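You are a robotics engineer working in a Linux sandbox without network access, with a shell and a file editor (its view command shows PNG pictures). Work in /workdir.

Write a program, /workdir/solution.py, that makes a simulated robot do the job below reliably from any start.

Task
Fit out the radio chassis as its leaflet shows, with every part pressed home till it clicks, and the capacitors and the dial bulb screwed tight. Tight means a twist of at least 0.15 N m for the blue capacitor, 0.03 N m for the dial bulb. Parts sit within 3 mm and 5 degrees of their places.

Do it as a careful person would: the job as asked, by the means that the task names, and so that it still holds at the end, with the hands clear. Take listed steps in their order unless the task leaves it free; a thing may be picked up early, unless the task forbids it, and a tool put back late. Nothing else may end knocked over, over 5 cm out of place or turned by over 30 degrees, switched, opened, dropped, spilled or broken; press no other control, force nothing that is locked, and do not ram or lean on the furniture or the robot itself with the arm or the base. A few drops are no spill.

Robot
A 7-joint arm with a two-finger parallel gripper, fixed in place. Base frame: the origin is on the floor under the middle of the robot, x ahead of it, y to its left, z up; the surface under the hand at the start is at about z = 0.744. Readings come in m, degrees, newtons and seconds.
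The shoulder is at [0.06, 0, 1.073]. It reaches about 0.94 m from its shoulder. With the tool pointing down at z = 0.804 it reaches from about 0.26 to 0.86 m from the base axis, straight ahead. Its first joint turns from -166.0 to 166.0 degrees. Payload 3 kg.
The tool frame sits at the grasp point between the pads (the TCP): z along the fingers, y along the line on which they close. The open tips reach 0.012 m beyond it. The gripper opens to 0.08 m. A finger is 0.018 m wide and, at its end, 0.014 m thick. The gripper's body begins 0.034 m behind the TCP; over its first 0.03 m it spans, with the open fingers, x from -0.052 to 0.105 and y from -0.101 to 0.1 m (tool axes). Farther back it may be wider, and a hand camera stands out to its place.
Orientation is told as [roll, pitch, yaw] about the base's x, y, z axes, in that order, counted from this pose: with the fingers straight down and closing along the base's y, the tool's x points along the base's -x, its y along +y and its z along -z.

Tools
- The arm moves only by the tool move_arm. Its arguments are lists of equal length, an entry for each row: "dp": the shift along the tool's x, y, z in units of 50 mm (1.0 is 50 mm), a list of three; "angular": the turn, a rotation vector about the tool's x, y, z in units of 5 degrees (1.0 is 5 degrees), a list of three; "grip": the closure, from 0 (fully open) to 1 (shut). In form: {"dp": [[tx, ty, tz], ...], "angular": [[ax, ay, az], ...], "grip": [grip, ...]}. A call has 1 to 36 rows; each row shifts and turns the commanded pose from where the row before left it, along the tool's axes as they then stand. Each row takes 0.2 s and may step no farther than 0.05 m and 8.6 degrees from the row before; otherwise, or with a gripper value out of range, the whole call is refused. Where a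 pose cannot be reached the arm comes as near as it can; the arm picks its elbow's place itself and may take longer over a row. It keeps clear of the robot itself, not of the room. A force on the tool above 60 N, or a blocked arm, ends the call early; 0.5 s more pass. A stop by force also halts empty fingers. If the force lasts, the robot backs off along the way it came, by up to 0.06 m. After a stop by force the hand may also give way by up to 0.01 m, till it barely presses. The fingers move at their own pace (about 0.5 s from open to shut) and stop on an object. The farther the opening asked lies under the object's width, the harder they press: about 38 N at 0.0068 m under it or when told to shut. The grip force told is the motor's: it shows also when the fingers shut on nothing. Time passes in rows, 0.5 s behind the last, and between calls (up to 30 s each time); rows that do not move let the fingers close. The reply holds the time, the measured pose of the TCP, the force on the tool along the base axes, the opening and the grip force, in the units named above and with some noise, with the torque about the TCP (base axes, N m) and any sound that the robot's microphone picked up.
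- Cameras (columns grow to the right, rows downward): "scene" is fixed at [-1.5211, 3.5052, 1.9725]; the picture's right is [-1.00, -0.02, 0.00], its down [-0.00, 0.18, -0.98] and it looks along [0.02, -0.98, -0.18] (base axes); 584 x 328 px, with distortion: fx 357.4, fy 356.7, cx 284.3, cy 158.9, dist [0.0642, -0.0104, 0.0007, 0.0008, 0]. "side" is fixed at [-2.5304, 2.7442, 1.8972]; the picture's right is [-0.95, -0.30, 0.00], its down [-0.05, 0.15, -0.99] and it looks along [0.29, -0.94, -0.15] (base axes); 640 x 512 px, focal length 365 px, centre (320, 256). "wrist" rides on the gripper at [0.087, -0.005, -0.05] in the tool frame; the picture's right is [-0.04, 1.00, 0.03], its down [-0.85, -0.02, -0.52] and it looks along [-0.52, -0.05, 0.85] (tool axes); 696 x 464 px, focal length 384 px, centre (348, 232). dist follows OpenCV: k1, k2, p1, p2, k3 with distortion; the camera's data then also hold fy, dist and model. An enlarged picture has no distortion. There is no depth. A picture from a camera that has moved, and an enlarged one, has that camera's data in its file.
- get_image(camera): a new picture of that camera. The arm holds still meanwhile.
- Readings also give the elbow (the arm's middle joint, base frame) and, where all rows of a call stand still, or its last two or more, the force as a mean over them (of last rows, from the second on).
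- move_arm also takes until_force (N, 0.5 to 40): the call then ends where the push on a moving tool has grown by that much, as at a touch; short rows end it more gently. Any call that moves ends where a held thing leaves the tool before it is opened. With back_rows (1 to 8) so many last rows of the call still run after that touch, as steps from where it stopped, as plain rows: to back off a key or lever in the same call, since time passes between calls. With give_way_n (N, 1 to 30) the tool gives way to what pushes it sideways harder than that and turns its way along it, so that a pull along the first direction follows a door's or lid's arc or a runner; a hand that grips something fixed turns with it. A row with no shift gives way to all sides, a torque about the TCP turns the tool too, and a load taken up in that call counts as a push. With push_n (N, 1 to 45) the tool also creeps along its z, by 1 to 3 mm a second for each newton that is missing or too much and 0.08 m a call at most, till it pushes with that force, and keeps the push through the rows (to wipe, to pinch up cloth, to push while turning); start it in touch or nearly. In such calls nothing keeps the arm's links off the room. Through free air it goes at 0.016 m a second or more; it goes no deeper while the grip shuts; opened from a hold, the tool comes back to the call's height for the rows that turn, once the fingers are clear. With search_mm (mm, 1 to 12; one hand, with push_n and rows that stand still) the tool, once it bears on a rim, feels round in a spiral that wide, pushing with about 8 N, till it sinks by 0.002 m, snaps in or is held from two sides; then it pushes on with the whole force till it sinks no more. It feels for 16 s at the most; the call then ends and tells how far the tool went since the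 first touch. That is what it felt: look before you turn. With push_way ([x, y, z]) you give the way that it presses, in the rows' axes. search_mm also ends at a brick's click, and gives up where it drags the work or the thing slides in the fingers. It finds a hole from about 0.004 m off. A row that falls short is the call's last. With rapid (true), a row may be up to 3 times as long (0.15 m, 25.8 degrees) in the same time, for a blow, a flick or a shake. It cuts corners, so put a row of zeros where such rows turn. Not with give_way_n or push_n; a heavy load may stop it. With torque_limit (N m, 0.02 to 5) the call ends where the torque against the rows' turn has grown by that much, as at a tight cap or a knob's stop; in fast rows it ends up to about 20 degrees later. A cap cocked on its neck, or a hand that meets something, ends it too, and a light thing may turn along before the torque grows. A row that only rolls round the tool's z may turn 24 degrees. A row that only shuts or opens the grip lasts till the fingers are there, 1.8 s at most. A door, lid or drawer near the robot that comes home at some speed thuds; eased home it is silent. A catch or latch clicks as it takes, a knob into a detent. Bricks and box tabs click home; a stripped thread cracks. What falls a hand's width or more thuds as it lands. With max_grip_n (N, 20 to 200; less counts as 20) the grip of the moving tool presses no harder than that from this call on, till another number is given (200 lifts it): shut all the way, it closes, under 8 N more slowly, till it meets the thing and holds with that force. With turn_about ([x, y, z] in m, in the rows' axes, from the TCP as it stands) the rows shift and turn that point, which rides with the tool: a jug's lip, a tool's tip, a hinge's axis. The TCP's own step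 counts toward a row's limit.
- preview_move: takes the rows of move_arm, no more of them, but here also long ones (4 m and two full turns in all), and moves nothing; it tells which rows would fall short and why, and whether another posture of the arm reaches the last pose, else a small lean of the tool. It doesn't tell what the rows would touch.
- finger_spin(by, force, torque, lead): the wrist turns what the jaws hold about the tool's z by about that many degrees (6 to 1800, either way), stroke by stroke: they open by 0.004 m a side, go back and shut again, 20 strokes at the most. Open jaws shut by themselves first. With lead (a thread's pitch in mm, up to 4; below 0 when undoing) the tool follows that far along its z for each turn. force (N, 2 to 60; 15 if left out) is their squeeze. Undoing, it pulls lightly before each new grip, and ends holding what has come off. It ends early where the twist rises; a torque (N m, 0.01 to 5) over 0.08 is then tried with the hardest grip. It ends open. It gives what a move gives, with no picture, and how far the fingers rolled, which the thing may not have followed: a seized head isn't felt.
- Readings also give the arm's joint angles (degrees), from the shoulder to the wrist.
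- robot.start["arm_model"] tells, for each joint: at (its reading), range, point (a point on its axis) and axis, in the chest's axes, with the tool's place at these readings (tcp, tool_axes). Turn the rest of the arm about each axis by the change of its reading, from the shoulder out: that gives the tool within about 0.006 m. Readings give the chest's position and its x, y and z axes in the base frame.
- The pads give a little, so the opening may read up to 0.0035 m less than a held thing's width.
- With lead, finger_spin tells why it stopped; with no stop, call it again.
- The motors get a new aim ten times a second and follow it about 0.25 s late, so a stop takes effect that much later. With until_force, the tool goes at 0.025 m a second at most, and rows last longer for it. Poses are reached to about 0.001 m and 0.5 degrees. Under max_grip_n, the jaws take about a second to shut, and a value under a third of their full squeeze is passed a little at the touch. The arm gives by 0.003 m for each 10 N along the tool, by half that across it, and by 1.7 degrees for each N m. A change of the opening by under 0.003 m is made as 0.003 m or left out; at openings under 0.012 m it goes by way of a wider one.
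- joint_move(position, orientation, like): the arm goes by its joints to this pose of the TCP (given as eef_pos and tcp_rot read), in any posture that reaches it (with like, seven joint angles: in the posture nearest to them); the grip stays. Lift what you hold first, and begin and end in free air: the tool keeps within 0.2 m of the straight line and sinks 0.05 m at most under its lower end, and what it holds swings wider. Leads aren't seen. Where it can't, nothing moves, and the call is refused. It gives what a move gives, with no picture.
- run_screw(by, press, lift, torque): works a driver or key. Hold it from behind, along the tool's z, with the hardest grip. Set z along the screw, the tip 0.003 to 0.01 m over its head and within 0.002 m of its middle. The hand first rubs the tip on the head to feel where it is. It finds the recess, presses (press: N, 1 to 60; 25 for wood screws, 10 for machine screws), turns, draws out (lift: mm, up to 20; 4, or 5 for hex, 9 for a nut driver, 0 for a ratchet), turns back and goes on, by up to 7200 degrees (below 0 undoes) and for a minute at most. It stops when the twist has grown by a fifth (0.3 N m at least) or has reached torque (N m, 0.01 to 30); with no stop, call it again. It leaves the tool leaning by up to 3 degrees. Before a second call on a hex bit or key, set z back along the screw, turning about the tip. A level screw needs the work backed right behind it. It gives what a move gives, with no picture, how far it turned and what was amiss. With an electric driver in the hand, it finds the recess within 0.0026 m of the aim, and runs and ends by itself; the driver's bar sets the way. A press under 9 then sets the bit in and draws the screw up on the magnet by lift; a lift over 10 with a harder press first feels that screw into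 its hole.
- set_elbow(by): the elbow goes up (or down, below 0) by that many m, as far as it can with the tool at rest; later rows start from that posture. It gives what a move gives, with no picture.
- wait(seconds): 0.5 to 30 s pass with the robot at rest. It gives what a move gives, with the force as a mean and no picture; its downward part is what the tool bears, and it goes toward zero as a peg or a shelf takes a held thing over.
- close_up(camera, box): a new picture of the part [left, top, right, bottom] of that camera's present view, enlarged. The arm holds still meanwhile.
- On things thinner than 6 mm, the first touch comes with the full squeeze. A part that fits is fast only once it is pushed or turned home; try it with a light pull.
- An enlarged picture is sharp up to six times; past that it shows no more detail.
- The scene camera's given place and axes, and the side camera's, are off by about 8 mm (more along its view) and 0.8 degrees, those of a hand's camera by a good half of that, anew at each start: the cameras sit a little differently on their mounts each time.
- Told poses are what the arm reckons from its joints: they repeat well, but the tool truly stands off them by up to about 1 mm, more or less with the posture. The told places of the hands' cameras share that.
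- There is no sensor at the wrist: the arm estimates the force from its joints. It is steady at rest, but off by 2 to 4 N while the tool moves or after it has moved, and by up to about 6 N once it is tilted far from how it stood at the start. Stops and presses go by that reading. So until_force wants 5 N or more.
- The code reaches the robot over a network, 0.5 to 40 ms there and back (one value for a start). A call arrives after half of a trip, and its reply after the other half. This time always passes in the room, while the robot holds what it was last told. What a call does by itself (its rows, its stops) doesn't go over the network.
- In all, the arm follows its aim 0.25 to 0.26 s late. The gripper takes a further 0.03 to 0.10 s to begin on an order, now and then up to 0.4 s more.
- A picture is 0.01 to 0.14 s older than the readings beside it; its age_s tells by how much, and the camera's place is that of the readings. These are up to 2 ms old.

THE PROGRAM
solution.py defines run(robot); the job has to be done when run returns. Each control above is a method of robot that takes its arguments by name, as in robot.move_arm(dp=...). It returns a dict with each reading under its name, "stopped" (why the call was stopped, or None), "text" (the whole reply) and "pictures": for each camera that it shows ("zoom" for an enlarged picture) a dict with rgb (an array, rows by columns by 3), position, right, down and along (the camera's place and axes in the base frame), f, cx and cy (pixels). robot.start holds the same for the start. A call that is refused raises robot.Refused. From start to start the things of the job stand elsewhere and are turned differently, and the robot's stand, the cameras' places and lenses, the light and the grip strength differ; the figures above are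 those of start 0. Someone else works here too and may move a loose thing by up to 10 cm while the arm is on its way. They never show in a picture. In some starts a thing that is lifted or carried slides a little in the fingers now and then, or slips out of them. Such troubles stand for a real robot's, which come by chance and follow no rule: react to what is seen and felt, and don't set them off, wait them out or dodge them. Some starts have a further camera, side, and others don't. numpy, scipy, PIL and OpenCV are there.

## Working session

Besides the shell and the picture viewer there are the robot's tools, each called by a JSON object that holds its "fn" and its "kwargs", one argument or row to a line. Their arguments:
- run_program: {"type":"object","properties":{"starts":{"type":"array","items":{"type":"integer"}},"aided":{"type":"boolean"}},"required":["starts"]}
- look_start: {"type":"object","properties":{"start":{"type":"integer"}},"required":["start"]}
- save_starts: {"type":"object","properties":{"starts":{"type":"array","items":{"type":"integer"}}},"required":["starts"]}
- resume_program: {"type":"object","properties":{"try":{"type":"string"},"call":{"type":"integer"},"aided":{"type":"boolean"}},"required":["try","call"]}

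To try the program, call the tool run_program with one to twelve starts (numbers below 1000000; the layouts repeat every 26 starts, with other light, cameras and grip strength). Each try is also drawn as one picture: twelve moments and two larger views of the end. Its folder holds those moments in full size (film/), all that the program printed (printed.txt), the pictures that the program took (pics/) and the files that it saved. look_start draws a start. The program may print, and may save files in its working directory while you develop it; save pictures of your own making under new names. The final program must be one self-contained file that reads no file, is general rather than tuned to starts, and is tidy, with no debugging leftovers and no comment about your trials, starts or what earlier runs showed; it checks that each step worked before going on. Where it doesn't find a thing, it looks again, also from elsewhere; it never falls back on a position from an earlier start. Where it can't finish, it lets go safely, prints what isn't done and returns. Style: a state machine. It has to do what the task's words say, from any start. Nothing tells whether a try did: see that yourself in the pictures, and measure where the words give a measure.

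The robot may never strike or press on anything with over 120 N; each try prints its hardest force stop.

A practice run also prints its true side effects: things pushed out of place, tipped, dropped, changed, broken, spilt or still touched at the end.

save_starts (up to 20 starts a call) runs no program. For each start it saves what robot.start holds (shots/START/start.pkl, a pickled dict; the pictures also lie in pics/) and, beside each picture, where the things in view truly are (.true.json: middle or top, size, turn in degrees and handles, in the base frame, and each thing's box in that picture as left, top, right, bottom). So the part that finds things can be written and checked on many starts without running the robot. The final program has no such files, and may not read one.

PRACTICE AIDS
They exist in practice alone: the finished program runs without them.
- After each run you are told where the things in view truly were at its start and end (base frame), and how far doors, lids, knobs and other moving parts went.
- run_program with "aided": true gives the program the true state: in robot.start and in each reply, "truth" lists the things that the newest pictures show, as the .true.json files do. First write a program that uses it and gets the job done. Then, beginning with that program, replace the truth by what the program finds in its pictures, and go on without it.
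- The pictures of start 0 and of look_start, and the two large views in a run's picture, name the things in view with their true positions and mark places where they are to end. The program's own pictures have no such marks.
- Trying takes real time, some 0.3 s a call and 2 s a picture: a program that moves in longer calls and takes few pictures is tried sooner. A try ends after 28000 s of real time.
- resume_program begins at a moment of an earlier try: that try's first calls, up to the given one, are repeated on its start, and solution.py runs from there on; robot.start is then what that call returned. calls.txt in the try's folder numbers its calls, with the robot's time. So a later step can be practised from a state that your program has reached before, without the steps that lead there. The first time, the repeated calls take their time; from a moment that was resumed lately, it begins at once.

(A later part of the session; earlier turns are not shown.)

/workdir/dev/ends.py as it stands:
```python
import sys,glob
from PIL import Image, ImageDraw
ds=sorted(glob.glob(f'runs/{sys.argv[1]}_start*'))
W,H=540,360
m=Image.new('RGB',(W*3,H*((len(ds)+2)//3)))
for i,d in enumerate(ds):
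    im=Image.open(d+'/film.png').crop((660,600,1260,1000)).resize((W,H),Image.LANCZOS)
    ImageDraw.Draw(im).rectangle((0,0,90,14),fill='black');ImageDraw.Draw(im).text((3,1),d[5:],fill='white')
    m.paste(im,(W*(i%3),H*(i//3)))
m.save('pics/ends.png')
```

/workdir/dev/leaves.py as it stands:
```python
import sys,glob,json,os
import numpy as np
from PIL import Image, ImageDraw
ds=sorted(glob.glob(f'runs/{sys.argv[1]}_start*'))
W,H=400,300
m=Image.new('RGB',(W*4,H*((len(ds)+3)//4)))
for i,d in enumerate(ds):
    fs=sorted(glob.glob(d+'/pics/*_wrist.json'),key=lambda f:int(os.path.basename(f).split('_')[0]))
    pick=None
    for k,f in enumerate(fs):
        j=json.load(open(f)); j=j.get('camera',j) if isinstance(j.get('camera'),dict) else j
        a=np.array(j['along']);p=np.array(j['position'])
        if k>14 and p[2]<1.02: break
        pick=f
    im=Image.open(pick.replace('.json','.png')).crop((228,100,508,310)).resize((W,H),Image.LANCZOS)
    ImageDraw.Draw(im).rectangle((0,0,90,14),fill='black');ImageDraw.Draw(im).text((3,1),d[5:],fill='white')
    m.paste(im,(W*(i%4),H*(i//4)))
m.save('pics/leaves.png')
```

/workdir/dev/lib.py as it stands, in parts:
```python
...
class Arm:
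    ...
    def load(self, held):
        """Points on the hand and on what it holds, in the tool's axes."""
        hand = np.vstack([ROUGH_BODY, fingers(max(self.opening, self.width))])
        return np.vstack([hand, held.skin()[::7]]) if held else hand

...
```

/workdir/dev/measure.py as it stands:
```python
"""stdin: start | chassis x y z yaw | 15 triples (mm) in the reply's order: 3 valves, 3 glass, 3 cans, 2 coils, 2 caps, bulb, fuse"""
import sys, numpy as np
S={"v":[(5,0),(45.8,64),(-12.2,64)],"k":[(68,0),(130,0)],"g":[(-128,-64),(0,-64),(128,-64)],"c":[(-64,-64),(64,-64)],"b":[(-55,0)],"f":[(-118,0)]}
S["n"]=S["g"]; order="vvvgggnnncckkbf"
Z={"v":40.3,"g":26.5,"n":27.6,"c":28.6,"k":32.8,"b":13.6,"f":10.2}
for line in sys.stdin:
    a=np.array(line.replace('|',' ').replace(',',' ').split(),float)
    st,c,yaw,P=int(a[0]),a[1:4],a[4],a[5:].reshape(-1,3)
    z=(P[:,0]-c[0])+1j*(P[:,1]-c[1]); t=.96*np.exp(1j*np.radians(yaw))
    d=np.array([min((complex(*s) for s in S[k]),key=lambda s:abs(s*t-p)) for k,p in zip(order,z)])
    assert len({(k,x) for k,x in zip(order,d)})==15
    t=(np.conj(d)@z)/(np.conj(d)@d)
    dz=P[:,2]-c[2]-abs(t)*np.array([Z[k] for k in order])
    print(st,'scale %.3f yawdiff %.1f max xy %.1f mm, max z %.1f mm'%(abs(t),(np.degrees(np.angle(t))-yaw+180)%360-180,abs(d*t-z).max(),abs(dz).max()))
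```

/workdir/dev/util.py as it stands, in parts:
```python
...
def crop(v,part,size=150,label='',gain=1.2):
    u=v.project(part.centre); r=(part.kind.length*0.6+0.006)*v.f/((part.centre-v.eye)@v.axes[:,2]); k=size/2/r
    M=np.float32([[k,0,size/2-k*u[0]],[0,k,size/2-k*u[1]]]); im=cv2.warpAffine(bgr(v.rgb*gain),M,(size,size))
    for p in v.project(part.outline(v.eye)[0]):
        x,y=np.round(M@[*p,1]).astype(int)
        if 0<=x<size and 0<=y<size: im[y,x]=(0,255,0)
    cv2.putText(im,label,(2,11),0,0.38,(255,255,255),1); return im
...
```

View /workdir/pics/ends.png

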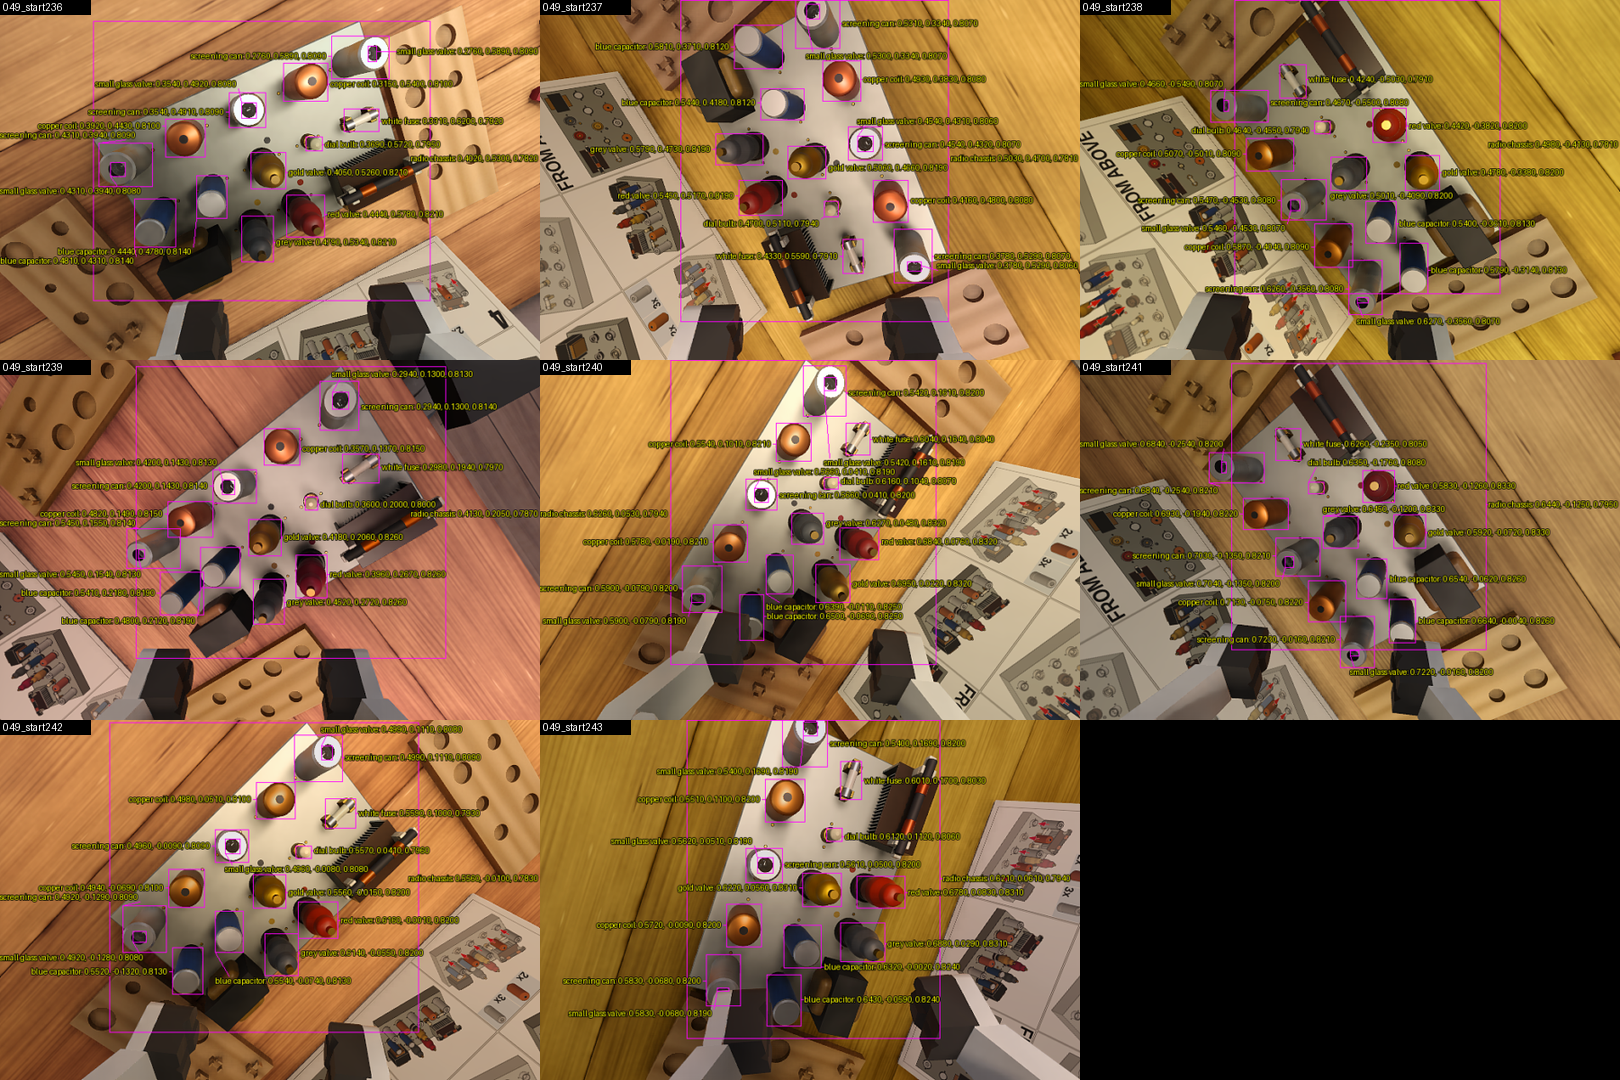

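View /workdir/pics/leaves.png

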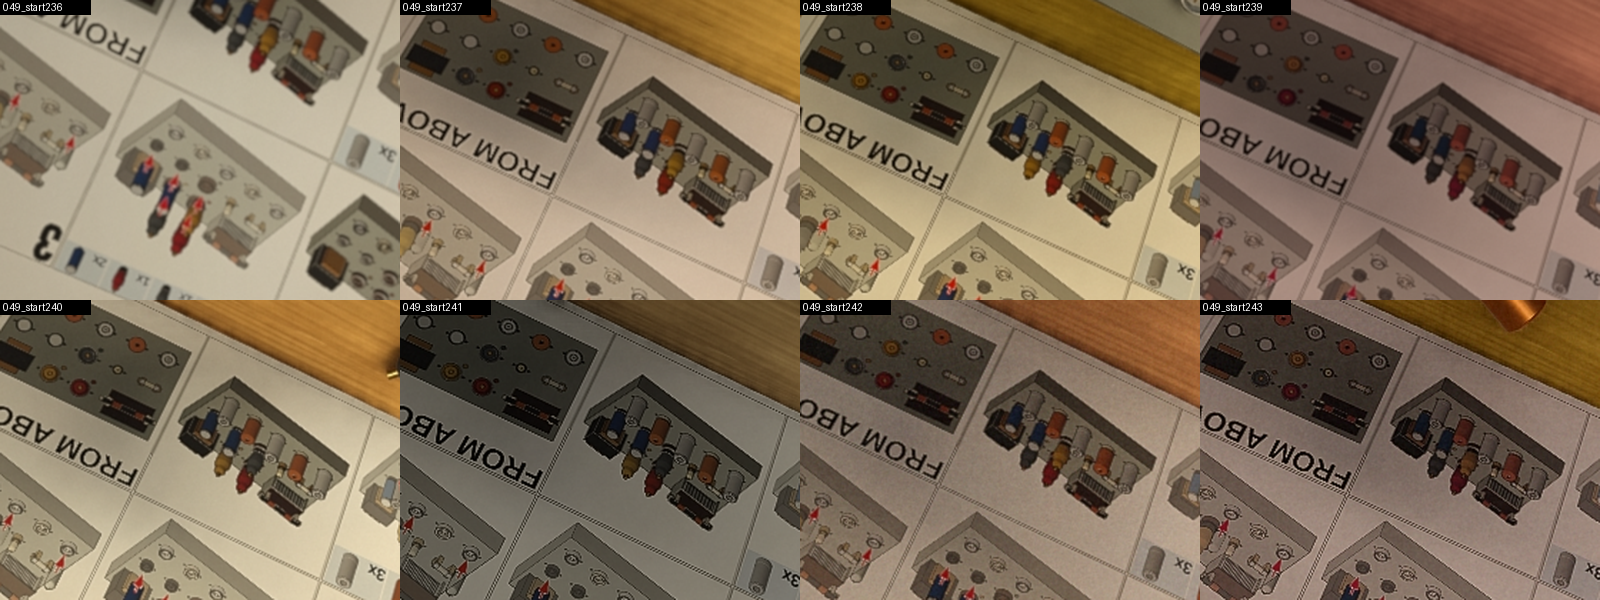

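{"fn": "run_program", "kwargs": {
  "starts": [244,245,246,247,248]
}}

```text
start 244: the program ran to its end; ended at 1931 s after 1217 calls; force stops 0; side effects: none; picture: runs/050_start244/film.png
truly, at the start (base frame, m): radio chassis middle [0.605, 0.08, 0.783], turned -82.0 degrees; red valve middle [0.451, 0.107, 0.75], turned -114.0 degrees; grey valve middle [0.464, 0.397, 0.75], turned -107.0 degrees; gold valve middle [0.449, 0.169, 0.75], turned -177.0 degrees; small glass valve middle [0.452, 0.267, 0.744], turned -176.0 degrees; small glass valve middle [0.513, 0.424, 0.744], turned -4.0 degrees; screening can middle [0.768, -0.31, 0.75], turned -121.0 degrees; screening can middle [0.753, 0.106, 0.75], turned -173.0 degrees; copper coil middle [0.579, 0.425, 0.75], turned 178.0 degrees; copper coil middle [0.74, 0.23, 0.75], turned -146.0 degrees; blue capacitor middle [0.433, -0.037, 0.748], turned 134.0 degrees; blue capacitor middle [0.433, -0.172, 0.748], turned 100.0 degrees; dial bulb middle [0.566, -0.153, 0.758], turned 116.0 degrees; white fuse middle [0.672, -0.178, 0.762], turned 91.0 degrees; black aerial rod middle [0.723, -0.176, 0.762], turned 91.0 degrees; parts holder middle [0.62, -0.179, 0.749], turned -89.0 degrees
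truly, at the end (base frame, m): radio chassis middle [0.604, 0.08, 0.783], turned -82.0 degrees; red valve middle [0.663, 0.1, 0.821], turned 78.0 degrees; grey valve middle [0.671, 0.046, 0.821], turned -134.0 degrees; gold valve middle [0.605, 0.076, 0.821], turned 54.0 degrees; small glass valve middle [0.545, 0.072, 0.808], turned -135.0 degrees; small glass valve middle [0.561, -0.048, 0.808], turned -152.0 degrees; small glass valve middle [0.527, 0.192, 0.808], turned -141.0 degrees; screening can middle [0.527, 0.192, 0.809], turned -36.0 degrees; screening can middle [0.545, 0.072, 0.809], turned -119.0 degrees; screening can middle [0.562, -0.048, 0.809], turned -176.0 degrees; copper coil middle [0.553, 0.012, 0.81], turned -83.0 degrees; copper coil middle [0.536, 0.132, 0.81], turned -49.0 degrees; blue capacitor middle [0.622, -0.041, 0.814], turned 42.0 degrees; blue capacitor middle [0.614, 0.017, 0.814], turned 161.0 degrees; dial bulb middle [0.597, 0.132, 0.796], turned -144.0 degrees; white fuse middle [0.589, 0.191, 0.793], turned 98.0 degrees
press: the part does not click
All parts are fitted.

start 245: the program ran to its end; ended at 2062 s after 1335 calls; force stops 0; side effects: none; picture: runs/050_start245/film.png
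truly, at the start (base frame, m): radio chassis middle [0.589, 0.195, 0.789], turned -79.0 degrees; grey valve middle [0.64, 0.587, 0.754], turned -140.0 degrees; small glass valve middle [0.722, 0.298, 0.748], turned 160.0 degrees; small glass valve middle [0.429, 0.29, 0.748], turned -152.0 degrees; screening can middle [0.423, 0.15, 0.754], turned 87.0 degrees; screening can middle [0.369, 0.103, 0.754], turned 113.0 degrees; screening can middle [0.486, -0.006, 0.754], turned 123.0 degrees; copper coil middle [0.532, 0.562, 0.753], turned 73.0 degrees; copper coil middle [0.741, 0.228, 0.753], turned -135.0 degrees; blue capacitor middle [0.758, -0.128, 0.751], turned -53.0 degrees; dial bulb middle [0.778, 0.088, 0.744], turned 159.0 degrees; white fuse middle [0.731, -0.034, 0.766], turned 112.0 degrees; black aerial rod middle [0.78, -0.014, 0.766], turned 112.0 degrees; parts holder middle [0.68, -0.055, 0.753], turned -68.0 degrees
truly, at the end (base frame, m): radio chassis middle [0.588, 0.195, 0.789], turned -80.0 degrees; red valve middle [0.649, 0.218, 0.828], turned -18.0 degrees; grey valve middle [0.659, 0.162, 0.828], turned -58.0 degrees; gold valve middle [0.589, 0.191, 0.828], turned 73.0 degrees; small glass valve middle [0.503, 0.309, 0.815], turned -129.0 degrees; small glass valve middle [0.525, 0.184, 0.815], turned -121.0 degrees; screening can middle [0.503, 0.309, 0.816], turned -2.0 degrees; screening can middle [0.525, 0.184, 0.816], turned -11.0 degrees; screening can middle [0.548, 0.058, 0.816], turned 103.0 degrees; copper coil middle [0.536, 0.121, 0.817], turned -156.0 degrees; copper coil middle [0.514, 0.246, 0.817], turned -50.0 degrees; blue capacitor middle [0.6, 0.128, 0.821], turned 141.0 degrees; blue capacitor middle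 [0.611, 0.067, 0.821], turned -74.0 degrees; dial bulb middle [0.578, 0.249, 0.802], turned -45.0 degrees; white fuse middle [0.567, 0.311, 0.799], turned -80.0 degrees; black aerial rod middle [0.632, 0.309, 0.839], turned -80.0 degrees
set_down: stopped in row 14: the held thing left the tool; the commanded pose is now the measured one
press: the part does not click
All parts are fitted.

start 246: the program ran to its end; ended at 1954 s after 1218 calls; force stops 0; side effects: none; picture: runs/050_start246/film.png
truly, at the start (base frame, m): radio chassis middle [0.522, -0.32, 0.782], turned -120.0 degrees; red valve middle [0.493, -0.094, 0.748], turned -160.0 degrees; grey valve middle [0.715, -0.233, 0.748], turned -143.0 degrees; gold valve middle [0.846, -0.084, 0.748], turned -105.0 degrees; small glass valve middle [0.611, 0.074, 0.742], turned 118.0 degrees; small glass valve middle [0.528, 0.016, 0.742], turned -123.0 degrees; small glass valve middle [0.391, -0.262, 0.742], turned 111.0 degrees; screening can middle [0.247, -0.416, 0.748], turned -79.0 degrees; screening can middle [0.432, -0.195, 0.748], turned 32.0 degrees; screening can middle [0.289, -0.274, 0.748], turned -5.0 degrees; copper coil middle [0.675, 0.021, 0.748], turned -48.0 degrees; copper coil middle [0.836, -0.163, 0.748], turned 43.0 degrees; blue capacitor middle [0.548, -0.67, 0.746], turned -128.0 degrees; dial bulb middle [0.662, -0.4, 0.739], turned 24.0 degrees; valve holder middle [0.672, -0.104, 0.74], turned -121.0 degrees; letter e block middle [0.69, 0.082, 0.745], turned -97.0 degrees
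truly, at the end (base frame, m): radio chassis middle [0.521, -0.32, 0.782], turned -120.0 degrees; red valve middle [0.581, -0.341, 0.821], turned 113.0 degrees; grey valve middle [0.553, -0.39, 0.821], turned -118.0 degrees; gold valve middle [0.519, -0.324, 0.821], turned 160.0 degrees; small glass valve middle [0.467, -0.289, 0.808], turned 172.0 degrees; small glass valve middle [0.53, -0.181, 0.808], turned -124.0 degrees; small glass valve middle [0.404, -0.397, 0.808], turned 134.0 degrees; screening can middle [0.53, -0.181, 0.809], turned 171.0 degrees; screening can middle [0.467, -0.289, 0.809], turned -140.0 degrees; screening can middle [0.405, -0.397, 0.809], turned 127.0 degrees; copper coil middle [0.498, -0.235, 0.81], turned -117.0 degrees; copper coil middle [0.436, -0.343, 0.81], turned -143.0 degrees; blue capacitor middle [0.488, -0.378, 0.814], turned -118.0 degrees; blue capacitor middle [0.458, -0.43, 0.814], turned -149.0 degrees; dial bulb middle [0.548, -0.274, 0.796], turned 19.0 degrees; white fuse middle [0.578, -0.221, 0.793], turned 60.0 degrees
set_down: stopped in row 2: the held thing left the tool; the commanded pose is now the measured one
press: the part does not click
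press: the part does not click
All parts are fitted.

start 247: the program ran to its end; ended at 1837 s after 1187 calls; force stops 0; side effects: none; picture: runs/050_start247/film.png
truly, at the start (base frame, m): radio chassis middle [0.578, 0.039, 0.793], turned -2.0 degrees; red valve middle [0.46, 0.27, 0.76], turned -125.0 degrees; grey valve middle [0.557, 0.321, 0.76], turned -166.0 degrees; gold valve middle [0.48, 0.347, 0.76], turned 142.0 degrees; small glass valve middle [0.535, 0.205, 0.78], turned 159.0 degrees; small glass valve middle [0.441, 0.197, 0.754], turned -132.0 degrees; small glass valve middle [0.767, 0.169, 0.754], turned 29.0 degrees; screening can middle [0.701, -0.127, 0.76], turned -167.0 degrees; screening can middle [0.842, -0.107, 0.76], turned 141.0 degrees; copper coil middle [0.776, 0.395, 0.76], turned -44.0 degrees; copper coil middle [0.83, 0.322, 0.76], turned -51.0 degrees; white fuse middle [0.76, -0.218, 0.772], turned 112.0 degrees; black aerial rod middle [0.806, -0.199, 0.772], turned 112.0 degrees; valve holder middle [0.628, 0.253, 0.752], turned -78.0 degrees; letter e block middle [0.475, 0.407, 0.757], turned -96.0 degrees; letter b block middle [0.616, 0.403, 0.756], turned -59.0 degrees
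truly, at the end (base frame, m): radio chassis middle [0.577, 0.039, 0.793], turned -3.0 degrees; red valve middle [0.568, 0.099, 0.83], turned 10.0 degrees; grey valve middle [0.622, 0.096, 0.83], turned -40.0 degrees; gold valve middle [0.581, 0.038, 0.83], turned -62.0 degrees; small glass valve middle [0.454, -0.015, 0.818], turned -150.0 degrees; small glass valve middle [0.693, -0.027, 0.818], turned -41.0 degrees; small glass valve middle [0.574, -0.022, 0.818], turned -60.0 degrees; screening can middle [0.454, -0.015, 0.819], turned -43.0 degrees; screening can middle [0.574, -0.021, 0.819], turned -109.0 degrees; screening can middle [0.693, -0.027, 0.819], turned -56.0 degrees; copper coil middle [0.514, -0.018, 0.819], turned -13.0 degrees; copper coil middle [0.633, -0.024, 0.819], turned -72.0 degrees; blue capacitor middle [0.64, 0.036, 0.823], turned -48.0 degrees; blue capacitor middle [0.698, 0.033, 0.823], turned 61.0 degrees; dial bulb middle [0.525, 0.041, 0.805], turned 118.0 degrees; white fuse middle [0.467, 0.044, 0.802], turned -3.0 degrees
insert: stopped in row 6: the held thing left the tool; the commanded pose is now the measured one
press: the part does not click
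press: the part does not click
All parts are fitted.

start 248: the program ran to its end; ended at 1842 s after 1146 calls; force stops 1, the hardest at 60 N; side effects: none; picture: runs/050_start248/film.png
truly, at the start (base frame, m): radio chassis middle [0.582, -0.019, 0.784], turned -105.0 degrees; red valve middle [0.737, -0.003, 0.75], turned -158.0 degrees; grey valve middle [0.513, -0.269, 0.784], turned -179.0 degrees; gold valve middle [0.775, 0.105, 0.75], turned -111.0 degrees; screening can middle [0.401, -0.253, 0.75], turned -2.0 degrees; screening can middle [0.538, -0.42, 0.75], turned -138.0 degrees; screening can middle [0.651, 0.266, 0.775], turned 64.0 degrees; blue capacitor middle [0.41, -0.333, 0.748], turned -136.0 degrees; blue capacitor middle [0.854, -0.313, 0.748], turned 13.0 degrees; dial bulb middle [0.407, -0.035, 0.741], turned -133.0 degrees; white fuse middle [0.75, 0.221, 0.762], turned 81.0 degrees; black aerial rod middle [0.802, 0.213, 0.762], turned 81.0 degrees; valve holder middle [0.62, -0.29, 0.742], turned -86.0 degrees
truly, at the end (base frame, m): radio chassis middle [0.58, -0.019, 0.784], turned -105.0 degrees; red valve middle [0.643, -0.023, 0.823], turned -100.0 degrees; grey valve middle [0.629, -0.078, 0.823], turned -135.0 degrees; gold valve middle [0.579, -0.024, 0.823], turned -55.0 degrees; small glass valve middle [0.52, -0.003, 0.81], turned -34.0 degrees; small glass valve middle [0.552, 0.117, 0.81], turned -45.0 degrees; small glass valve middle [0.488, -0.124, 0.81], turned 150.0 degrees; screening can middle [0.552, 0.118, 0.811], turned -51.0 degrees; screening can middle [0.52, -0.003, 0.811], turned -92.0 degrees; screening can middle [0.488, -0.124, 0.811], turned -75.0 degrees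; copper coil middle [0.504, -0.063, 0.812], turned -17.0 degrees; copper coil middle [0.536, 0.057, 0.812], turned -115.0 degrees; blue capacitor middle [0.563, -0.083, 0.816], turned 109.0 degrees; blue capacitor middle [0.548, -0.141, 0.816], turned 88.0 degrees; dial bulb middle [0.594, 0.033, 0.798], turned -7.0 degrees; white fuse middle [0.609, 0.092, 0.794], turned 75.0 degrees
press: the part does not click
press: the part does not click
All parts are fitted.
```

```bash
cd /workdir && python3 - <<'E'
import glob,json,os,numpy as np
from PIL import Image,ImageDraw
d='runs/050_start245'
fs=sorted(glob.glob(d+'/pics/*_wrist.json'),key=lambda f:int(os.path.basename(f).split('_')[0]))
P=np.array([0.548,0.058,0.835]); tiles=[]
for f in fs[-46:]:
    j=json.load(open(f)); r=P-np.array(j['position']); z=r@j['along']
    if z<=0.03: continue
    u=j['cx']+j['f']*(r@j['right'])/z; v=j['cy']+j['f']*(r@j['down'])/z; h=j['f']*0.045/z
    if 20<u<676 and 20<v<444:
        im=Image.open(f.replace('.json','.png')).crop((int(u-h),int(v-h),int(u+h),int(v+h))).resize((200,200),Image.LANCZOS)
        ImageDraw.Draw(im).text((3,1),os.path.basename(f)[:4],fill='cyan'); tiles.append(im)
tiles=tiles[-21:]
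m=Image.new('RGB',(1400,200*((len(tiles)+6)//7)))
for i,t in enumerate(tiles): m.paste(t,(200*(i%7),200*(i//7)))
m.save('pics/g245.png')
E
```

```text
(no output)
```

View /workdir/pics/g245.png

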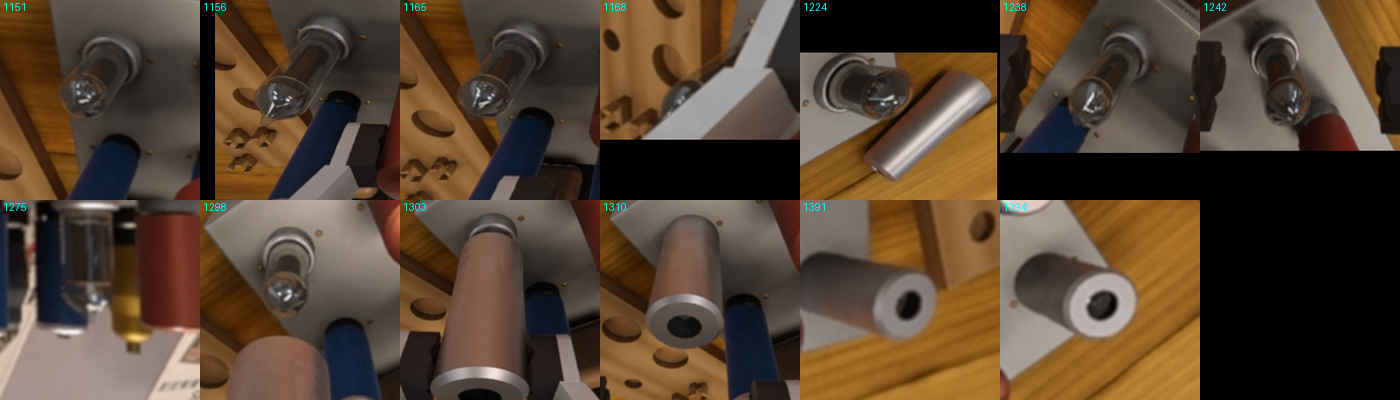

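{"fn": "run_program", "kwargs": {
  "starts": [249,250,251,252,253]
}}

```text
start 249: the program ran to its end; ended at 1878 s after 1190 calls; force stops 0; side effects: none; picture: runs/051_start249/film.png
truly, at the start (base frame, m): radio chassis middle [0.592, -0.043, 0.793], turned -83.0 degrees; red valve middle [0.422, 0.254, 0.761], turned -180.0 degrees; grey valve middle [0.415, 0.103, 0.761], turned 40.0 degrees; gold valve middle [0.514, 0.289, 0.761], turned 146.0 degrees; small glass valve middle [0.465, -0.124, 0.755], turned -54.0 degrees; small glass valve middle [0.742, 0.311, 0.755], turned 158.0 degrees; small glass valve middle [0.78, 0.195, 0.755], turned -121.0 degrees; screening can middle [0.775, -0.167, 0.761], turned 8.0 degrees; screening can middle [0.827, -0.333, 0.761], turned -72.0 degrees; screening can middle [0.68, -0.477, 0.761], turned -151.0 degrees; copper coil middle [0.431, -0.052, 0.76], turned -177.0 degrees; copper coil middle [0.728, 0.108, 0.76], turned 26.0 degrees; blue capacitor middle [0.756, -0.111, 0.758], turned 176.0 degrees; white fuse middle [0.692, -0.329, 0.772], turned 80.0 degrees; black aerial rod middle [0.741, -0.337, 0.772], turned 80.0 degrees; valve holder middle [0.607, 0.201, 0.753], turned -86.0 degrees
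truly, at the end (base frame, m): radio chassis middle [0.591, -0.043, 0.793], turned -83.0 degrees; red valve middle [0.648, -0.025, 0.83], turned -136.0 degrees; grey valve middle [0.655, -0.078, 0.83], turned -12.0 degrees; gold valve middle [0.591, -0.048, 0.83], turned -15.0 degrees; small glass valve middle [0.532, -0.05, 0.818], turned -90.0 degrees; small glass valve middle [0.517, 0.068, 0.818], turned -33.0 degrees; small glass valve middle [0.545, -0.168, 0.818], turned -145.0 degrees; screening can middle [0.518, 0.068, 0.819], turned -56.0 degrees; screening can middle [0.532, -0.05, 0.819], turned -110.0 degrees; screening can middle [0.546, -0.168, 0.819], turned -150.0 degrees; copper coil middle [0.525, 0.009, 0.82], turned -137.0 degrees; copper coil middle [0.539, -0.109, 0.82], turned -59.0 degrees; blue capacitor middle [0.605, -0.163, 0.823], turned -90.0 degrees; blue capacitor middle [0.598, -0.106, 0.823], turned -75.0 degrees; dial bulb middle [0.585, 0.008, 0.806], turned -35.0 degrees; white fuse middle [0.578, 0.066, 0.803], turned 97.0 degrees
All parts are fitted.

start 250: the program ran to its end; ended at 1795 s after 1130 calls; force stops 0; side effects: none; picture: runs/051_start250/film.png
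truly, at the start (base frame, m): radio chassis middle [0.666, -0.034, 0.786], turned -90.0 degrees; grey valve middle [0.532, 0.015, 0.753], turned 54.0 degrees; gold valve middle [0.827, 0.321, 0.752], turned -60.0 degrees; small glass valve middle [0.803, -0.041, 0.747], turned -42.0 degrees; screening can middle [0.67, -0.395, 0.752], turned 111.0 degrees; screening can middle [0.542, -0.275, 0.752], turned -91.0 degrees; screening can middle [0.842, -0.102, 0.752], turned -62.0 degrees; copper coil middle [0.481, 0.093, 0.752], turned -175.0 degrees; copper coil middle [0.856, 0.264, 0.752], turned -11.0 degrees; blue capacitor middle [0.526, -0.187, 0.75], turned 62.0 degrees; blue capacitor middle [0.47, -0.352, 0.75], turned 174.0 degrees; dial bulb middle [0.493, -0.091, 0.743], turned 55.0 degrees; white fuse middle [0.78, -0.279, 0.764], turned 85.0 degrees; black aerial rod middle [0.831, -0.283, 0.764], turned 85.0 degrees; parts holder middle [0.727, -0.274, 0.752], turned -95.0 degrees
truly, at the end (base frame, m): radio chassis middle [0.666, -0.035, 0.786], turned -90.0 degrees; red valve middle [0.727, -0.023, 0.825], turned 161.0 degrees; grey valve middle [0.728, -0.079, 0.825], turned -175.0 degrees; gold valve middle [0.666, -0.039, 0.825], turned -23.0 degrees; small glass valve middle [0.603, 0.089, 0.812], turned -128.0 degrees; small glass valve middle [0.605, -0.159, 0.812], turned -128.0 degrees; small glass valve middle [0.604, -0.035, 0.812], turned -105.0 degrees; screening can middle [0.603, 0.088, 0.813], turned -121.0 degrees; screening can middle [0.604, -0.035, 0.813], turned 3.0 degrees; screening can middle [0.605, -0.158, 0.813], turned -21.0 degrees; copper coil middle [0.604, 0.027, 0.814], turned -50.0 degrees; copper coil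 middle [0.604, -0.097, 0.814], turned -76.0 degrees; blue capacitor middle [0.667, -0.16, 0.818], turned 137.0 degrees; blue capacitor middle [0.666, -0.1, 0.818], turned -142.0 degrees; dial bulb middle [0.665, 0.018, 0.799], turned -140.0 degrees; white fuse middle [0.665, 0.079, 0.796], turned -90.0 degrees
screening can: it is not seen between the fingers
All parts are fitted.

start 251: the program ran to its end; ended at 1765 s after 1112 calls; force stops 0; side effects: none; picture: runs/051_start251/film.png
truly, at the start (base frame, m): radio chassis middle [0.593, 0.17, 0.783], turned -96.0 degrees; grey valve middle [0.58, 0.505, 0.749], turned -22.0 degrees; gold valve middle [0.462, 0.465, 0.749], turned -84.0 degrees; small glass valve middle [0.477, 0.515, 0.743], turned 130.0 degrees; small glass valve middle [0.434, 0.328, 0.743], turned -96.0 degrees; small glass valve middle [0.714, 0.388, 0.77], turned -90.0 degrees; copper coil middle [0.437, 0.14, 0.748], turned -125.0 degrees; copper coil middle [0.755, 0.177, 0.748], turned 168.0 degrees; blue capacitor middle [0.409, 0.02, 0.747], turned -113.0 degrees; blue capacitor middle [0.758, -0.196, 0.747], turned 58.0 degrees; white fuse middle [0.662, -0.089, 0.761], turned 82.0 degrees; black aerial rod middle [0.713, -0.096, 0.761], turned 82.0 degrees; valve holder middle [0.655, 0.416, 0.741], turned -88.0 degrees
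truly, at the end (base frame, m): radio chassis middle [0.592, 0.17, 0.783], turned -96.0 degrees; red valve middle [0.654, 0.175, 0.822], turned -68.0 degrees; grey valve middle [0.648, 0.12, 0.822], turned -70.0 degrees; gold valve middle [0.591, 0.166, 0.822], turned -62.0 degrees; small glass valve middle [0.53, 0.177, 0.809], turned -80.0 degrees; small glass valve middle [0.516, 0.053, 0.809], turned 109.0 degrees; small glass valve middle [0.544, 0.3, 0.809], turned 155.0 degrees; screening can middle [0.543, 0.3, 0.81], turned -148.0 degrees; screening can middle [0.53, 0.177, 0.81], turned -166.0 degrees; screening can middle [0.516, 0.054, 0.81], turned -111.0 degrees; copper coil middle [0.523, 0.115, 0.811], turned -139.0 degrees; copper coil middle [0.537, 0.238, 0.811], turned -64.0 degrees; blue capacitor middle [0.584, 0.105, 0.814], turned -67.0 degrees; blue capacitor middle [0.578, 0.045, 0.814], turned 155.0 degrees; dial bulb middle [0.597, 0.223, 0.796], turned -74.0 degrees; white fuse middle [0.604, 0.285, 0.793], turned 84.0 degrees
press: the part does not click
All parts are fitted.

start 252: the program ran to its end; ended at 1989 s after 1264 calls; force stops 1, the hardest at 65 N; side effects: none; picture: runs/051_start252/film.png
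truly, at the start (base frame, m): radio chassis middle [0.479, -0.117, 0.78], turned 161.0 degrees; red valve middle [0.473, 0.069, 0.746], turned 156.0 degrees; grey valve middle [0.793, 0.167, 0.746], turned -19.0 degrees; gold valve middle [0.521, 0.155, 0.746], turned -177.0 degrees; small glass valve middle [0.605, 0.186, 0.74], turned 125.0 degrees; small glass valve middle [0.783, -0.071, 0.74], turned 18.0 degrees; small glass valve middle [0.798, -0.202, 0.74], turned 102.0 degrees; screening can middle [0.736, -0.156, 0.746], turned 2.0 degrees; copper coil middle [0.729, -0.084, 0.746], turned -108.0 degrees; letter e block middle [0.55, 0.258, 0.741], turned -111.0 degrees; letter b block middle [0.652, 0.234, 0.741], turned -101.0 degrees; letter l block middle [0.519, 0.364, 0.742], turned -114.0 degrees; valve holder middle [0.669, 0.092, 0.738], turned -93.0 degrees; red locking wedge middle [0.711, 0.221, 0.748], turned -86.0 degrees; letter s block middle [0.675, 0.333, 0.741], turned -65.0 degrees; star block middle [0.768, 0.341, 0.742], turned -55.0 degrees
truly, at the end (base frame, m): radio chassis middle [0.479, -0.116, 0.78], turned 161.0 degrees; red valve middle [0.47, -0.179, 0.819], turned -131.0 degrees; grey valve middle [0.416, -0.161, 0.819], turned -136.0 degrees; gold valve middle [0.474, -0.115, 0.819], turned -48.0 degrees; small glass valve middle [0.499, -0.057, 0.806], turned -65.0 degrees; small glass valve middle [0.617, -0.097, 0.806], turned -112.0 degrees; small glass valve middle [0.38, -0.017, 0.807], turned -63.0 degrees; screening can middle [0.617, -0.097, 0.807], turned -147.0 degrees; screening can middle [0.499, -0.057, 0.807], turned -69.0 degrees; screening can middle [0.381, -0.017, 0.807], turned 49.0 degrees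; copper coil middle [0.44, -0.037, 0.808], turned -73.0 degrees; copper coil middle [0.558, -0.077, 0.808], turned -75.0 degrees; blue capacitor middle [0.416, -0.095, 0.812], turned -64.0 degrees; blue capacitor middle [0.359, -0.076, 0.812], turned -9.0 degrees; dial bulb middle [0.53, -0.133, 0.794], turned 180.0 degrees; white fuse middle [0.588, -0.153, 0.792], turned -19.0 degrees
fuse: it is not seen between the fingers
press: the part does not click
press: the part does not click
press: the part does not click
press: the part does not click
All parts are fitted.

start 253: the program ran to its end; ended at 1785 s after 1110 calls; force stops 0; side effects: none; picture: runs/051_start253/film.png
truly, at the start (base frame, m): radio chassis middle [0.647, 0.164, 0.79], turned -91.0 degrees; red valve middle [0.505, 0.351, 0.783], turned 10.0 degrees; gold valve middle [0.472, 0.402, 0.756], turned -103.0 degrees; grey valve middle [0.715, 0.529, 0.756], turned 153.0 degrees; small glass valve middle [0.545, 0.381, 0.777], turned 12.0 degrees; small glass valve middle [0.447, 0.214, 0.751], turned 38.0 degrees; small glass valve middle [0.487, 0.225, 0.751], turned -56.0 degrees; screening can middle [0.395, -0.005, 0.756], turned 46.0 degrees; screening can middle [0.477, -0.051, 0.756], turned 91.0 degrees; screening can middle [0.466, 0.109, 0.756], turned -27.0 degrees; copper coil middle [0.602, 0.519, 0.756], turned -28.0 degrees; copper coil middle [0.368, 0.37, 0.756], turned 180.0 degrees; blue capacitor middle [0.791, 0.218, 0.754], turned -121.0 degrees; blue capacitor middle [0.658, -0.242, 0.754], turned -145.0 degrees; dial bulb middle [0.808, 0.073, 0.747], turned -119.0 degrees; white fuse middle [0.763, -0.115, 0.768], turned 87.0 degrees
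truly, at the end (base frame, m): radio chassis middle [0.615, 0.163, 0.79], turned -92.0 degrees; red valve middle [0.677, 0.172, 0.829], turned 34.0 degrees; gold valve middle [0.675, 0.115, 0.829], turned -104.0 degrees; grey valve middle [0.615, 0.158, 0.829], turned -30.0 degrees; small glass valve middle [0.557, 0.289, 0.816], turned -110.0 degrees; small glass valve middle [0.553, 0.165, 0.817], turned -171.0 degrees; small glass valve middle [0.548, 0.041, 0.816], turned 131.0 degrees; screening can middle [0.557, 0.289, 0.817], turned -160.0 degrees; screening can middle [0.553, 0.165, 0.817], turned -158.0 degrees; screening can middle [0.548, 0.041, 0.817], turned 130.0 degrees; copper coil middle [0.55, 0.103, 0.818], turned -121.0 degrees; copper coil middle [0.555, 0.227, 0.818], turned -166.0 degrees; blue capacitor middle [0.61, 0.036, 0.822], turned 108.0 degrees; blue capacitor middle [0.612, 0.097, 0.822], turned -114.0 degrees; dial bulb middle [0.617, 0.216, 0.804], turned 92.0 degrees; white fuse middle [0.619, 0.277, 0.801], turned 88.0 degrees
All parts are fitted.
```

```bash
cd /workdir && python3 dev/ends.py '05[01]' && python3 dev/leaves.py '05[01]' && python3 dev/measure.py <<'E'
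244|604 80 783 -82|663 100 821,671 46 821,605 76 821,545 72 808,561 -48 808,527 192 808,527 192 809,545 72 809,562 -48 809,553 12 810,536 132 810,622 -41 814,614 17 814,597 132 796,589 191 793
246|521 -320 782 -120|581 -341 821,553 -390 821,519 -324 821,467 -289 808,530 -181 808,404 -397 808,530 -181 809,467 -289 809,405 -397 809,498 -235 810,436 -343 810,488 -378 814,458 -430 814,548 -274 796,578 -221 793
247|577 39 793 -3|568 99 830,622 96 830,581 38 830,454 -15 818,693 -27 818,574 -22 818,454 -15 819,574 -21 819,693 -27 819,514 -18 819,633 -24 819,640 36 823,698 33 823,525 41 805,467 44 802
248|580 -19 784 -105|643 -23 823,629 -78 823,579 -24 823,520 -3 810,552 117 810,488 -124 810,552 118 811,520 -3 811,488 -124 811,504 -63 812,536 57 812,563 -83 816,548 -141 816,594 33 798,609 92 794
249|591 -43 793 -83|648 -25 830,655 -78 830,591 -48 830,532 -50 818,517 68 818,545 -168 818,518 68 819,532 -50 819,546 -168 819,525 9 820,539 -109 820,605 -163 823,598 -106 823,585 8 806,578 66 803
250|666 -35 786 -90|727 -23 825,728 -79 825,666 -39 825,603 89 812,605 -159 812,604 -35 812,603 88 813,604 -35 813,605 -158 813,604 27 814,604 -97 814,667 -160 818,666 -100 818,665 18 799,665 79 796
251|592 170 783 -96|654 175 822,648 120 822,591 166 822,530 177 809,516 53 809,544 300 809,543 300 810,530 177 810,516 54 810,523 115 811,537 238 811,584 105 814,578 45 814,597 223 796,604 285 793
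252|479 -116 780 161|470 -179 819,416 -161 819,474 -115 819,499 -57 806,617 -97 806,380 -17 807,617 -97 807,499 -57 807,381 -17 807,440 -37 808,558 -77 808,416 -95 812,359 -76 812,530 -133 794,588 -153 792
253|615 163 790 -92|677 172 829,675 115 829,615 158 829,557 289 816,553 165 817,548 41 816,557 289 817,553 165 817,548 41 817,550 103 818,555 227 818,610 36 822,612 97 822,617 216 804,619 277 801
E
python3 - <<'E'
import numpy as np
# 245: 14 listed parts plus the rod; the unlisted glass valve is left out
c=np.array([588,195,789.])
rows=[((649,218,828),(-12.2,64,40.3)),((659,162,828),(45.8,64,40.3)),((589,191,828),(5,0,40.3)),((503,309,815),(-128,-64,26.5)),((525,184,815),(0,-64,26.5)),((503,309,816),(-128,-64,27.6)),((525,184,816),(0,-64,27.6)),((548,58,816),(128,-64,27.6)),((536,121,817),(64,-64,28.6)),((514,246,817),(-64,-64,28.6)),((600,128,821),(68,0,32.8)),((611,67,821),(130,0,32.8)),((578,249,802),(-55,0,13.6)),((567,311,799),(-118,0,10.2)),((632,309,839),(-105,64,50.5))]
P=np.array([r[0] for r in rows])-c;D=np.array([r[1] for r in rows]);z=P[:,0]+1j*P[:,1];d=D[:,0]+1j*D[:,1];t=(d.conj()@z)/(d.conj()@d)
print(245,'max xy %.1f max z %.1f'%(abs(d*t-z).max(),abs(P[:,2]-abs(t)*D[:,2]).max()))
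E
md5sum solution.py runs/04[89]_start*/solution.py runs/05[01]_start*/solution.py | cut -c1-32 | sort | uniq -c
cat runs/04[89]_start*/printed.txt runs/05[01]_start*/printed.txt | sed -E 's/^[a-z_ ]+: //; s/stopped in row [0-9]+: //' | cut -c1-60 | sort | uniq -c
grep -l "held thing left" runs/04[89]_start*/printed.txt runs/05[01]_start*/printed.txt | wc -l; grep -l "does not click" runs/04[89]_start*/printed.txt runs/05[01]_start*/printed.txt | wc -l
```

```text
244 scale 0.945 yawdiff 0.1 max xy 1.2 mm, max z 0.4 mm
246 scale 0.974 yawdiff -0.0 max xy 0.7 mm, max z 1.1 mm
247 scale 0.935 yawdiff 0.1 max xy 1.2 mm, max z 0.7 mm
248 scale 0.973 yawdiff 0.2 max xy 0.8 mm, max z 0.8 mm
249 scale 0.929 yawdiff -0.3 max xy 1.0 mm, max z 0.5 mm
250 scale 0.965 yawdiff 0.3 max xy 1.0 mm, max z 0.4 mm
251 scale 0.970 yawdiff -0.3 max xy 1.3 mm, max z 0.8 mm
252 scale 0.975 yawdiff 0.3 max xy 0.8 mm, max z 2.1 mm
253 scale 0.971 yawdiff -0.1 max xy 1.3 mm, max z 1.3 mm
245 max xy 0.9 max z 1.2
     27 e7fe60686cf3f5693a20a87ba0f9324c
     26 All parts are fitted.
      5 it is not seen between the fingers
      7 the held thing left the tool; the commanded pose is now the 
     39 the part does not click
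5
19
```

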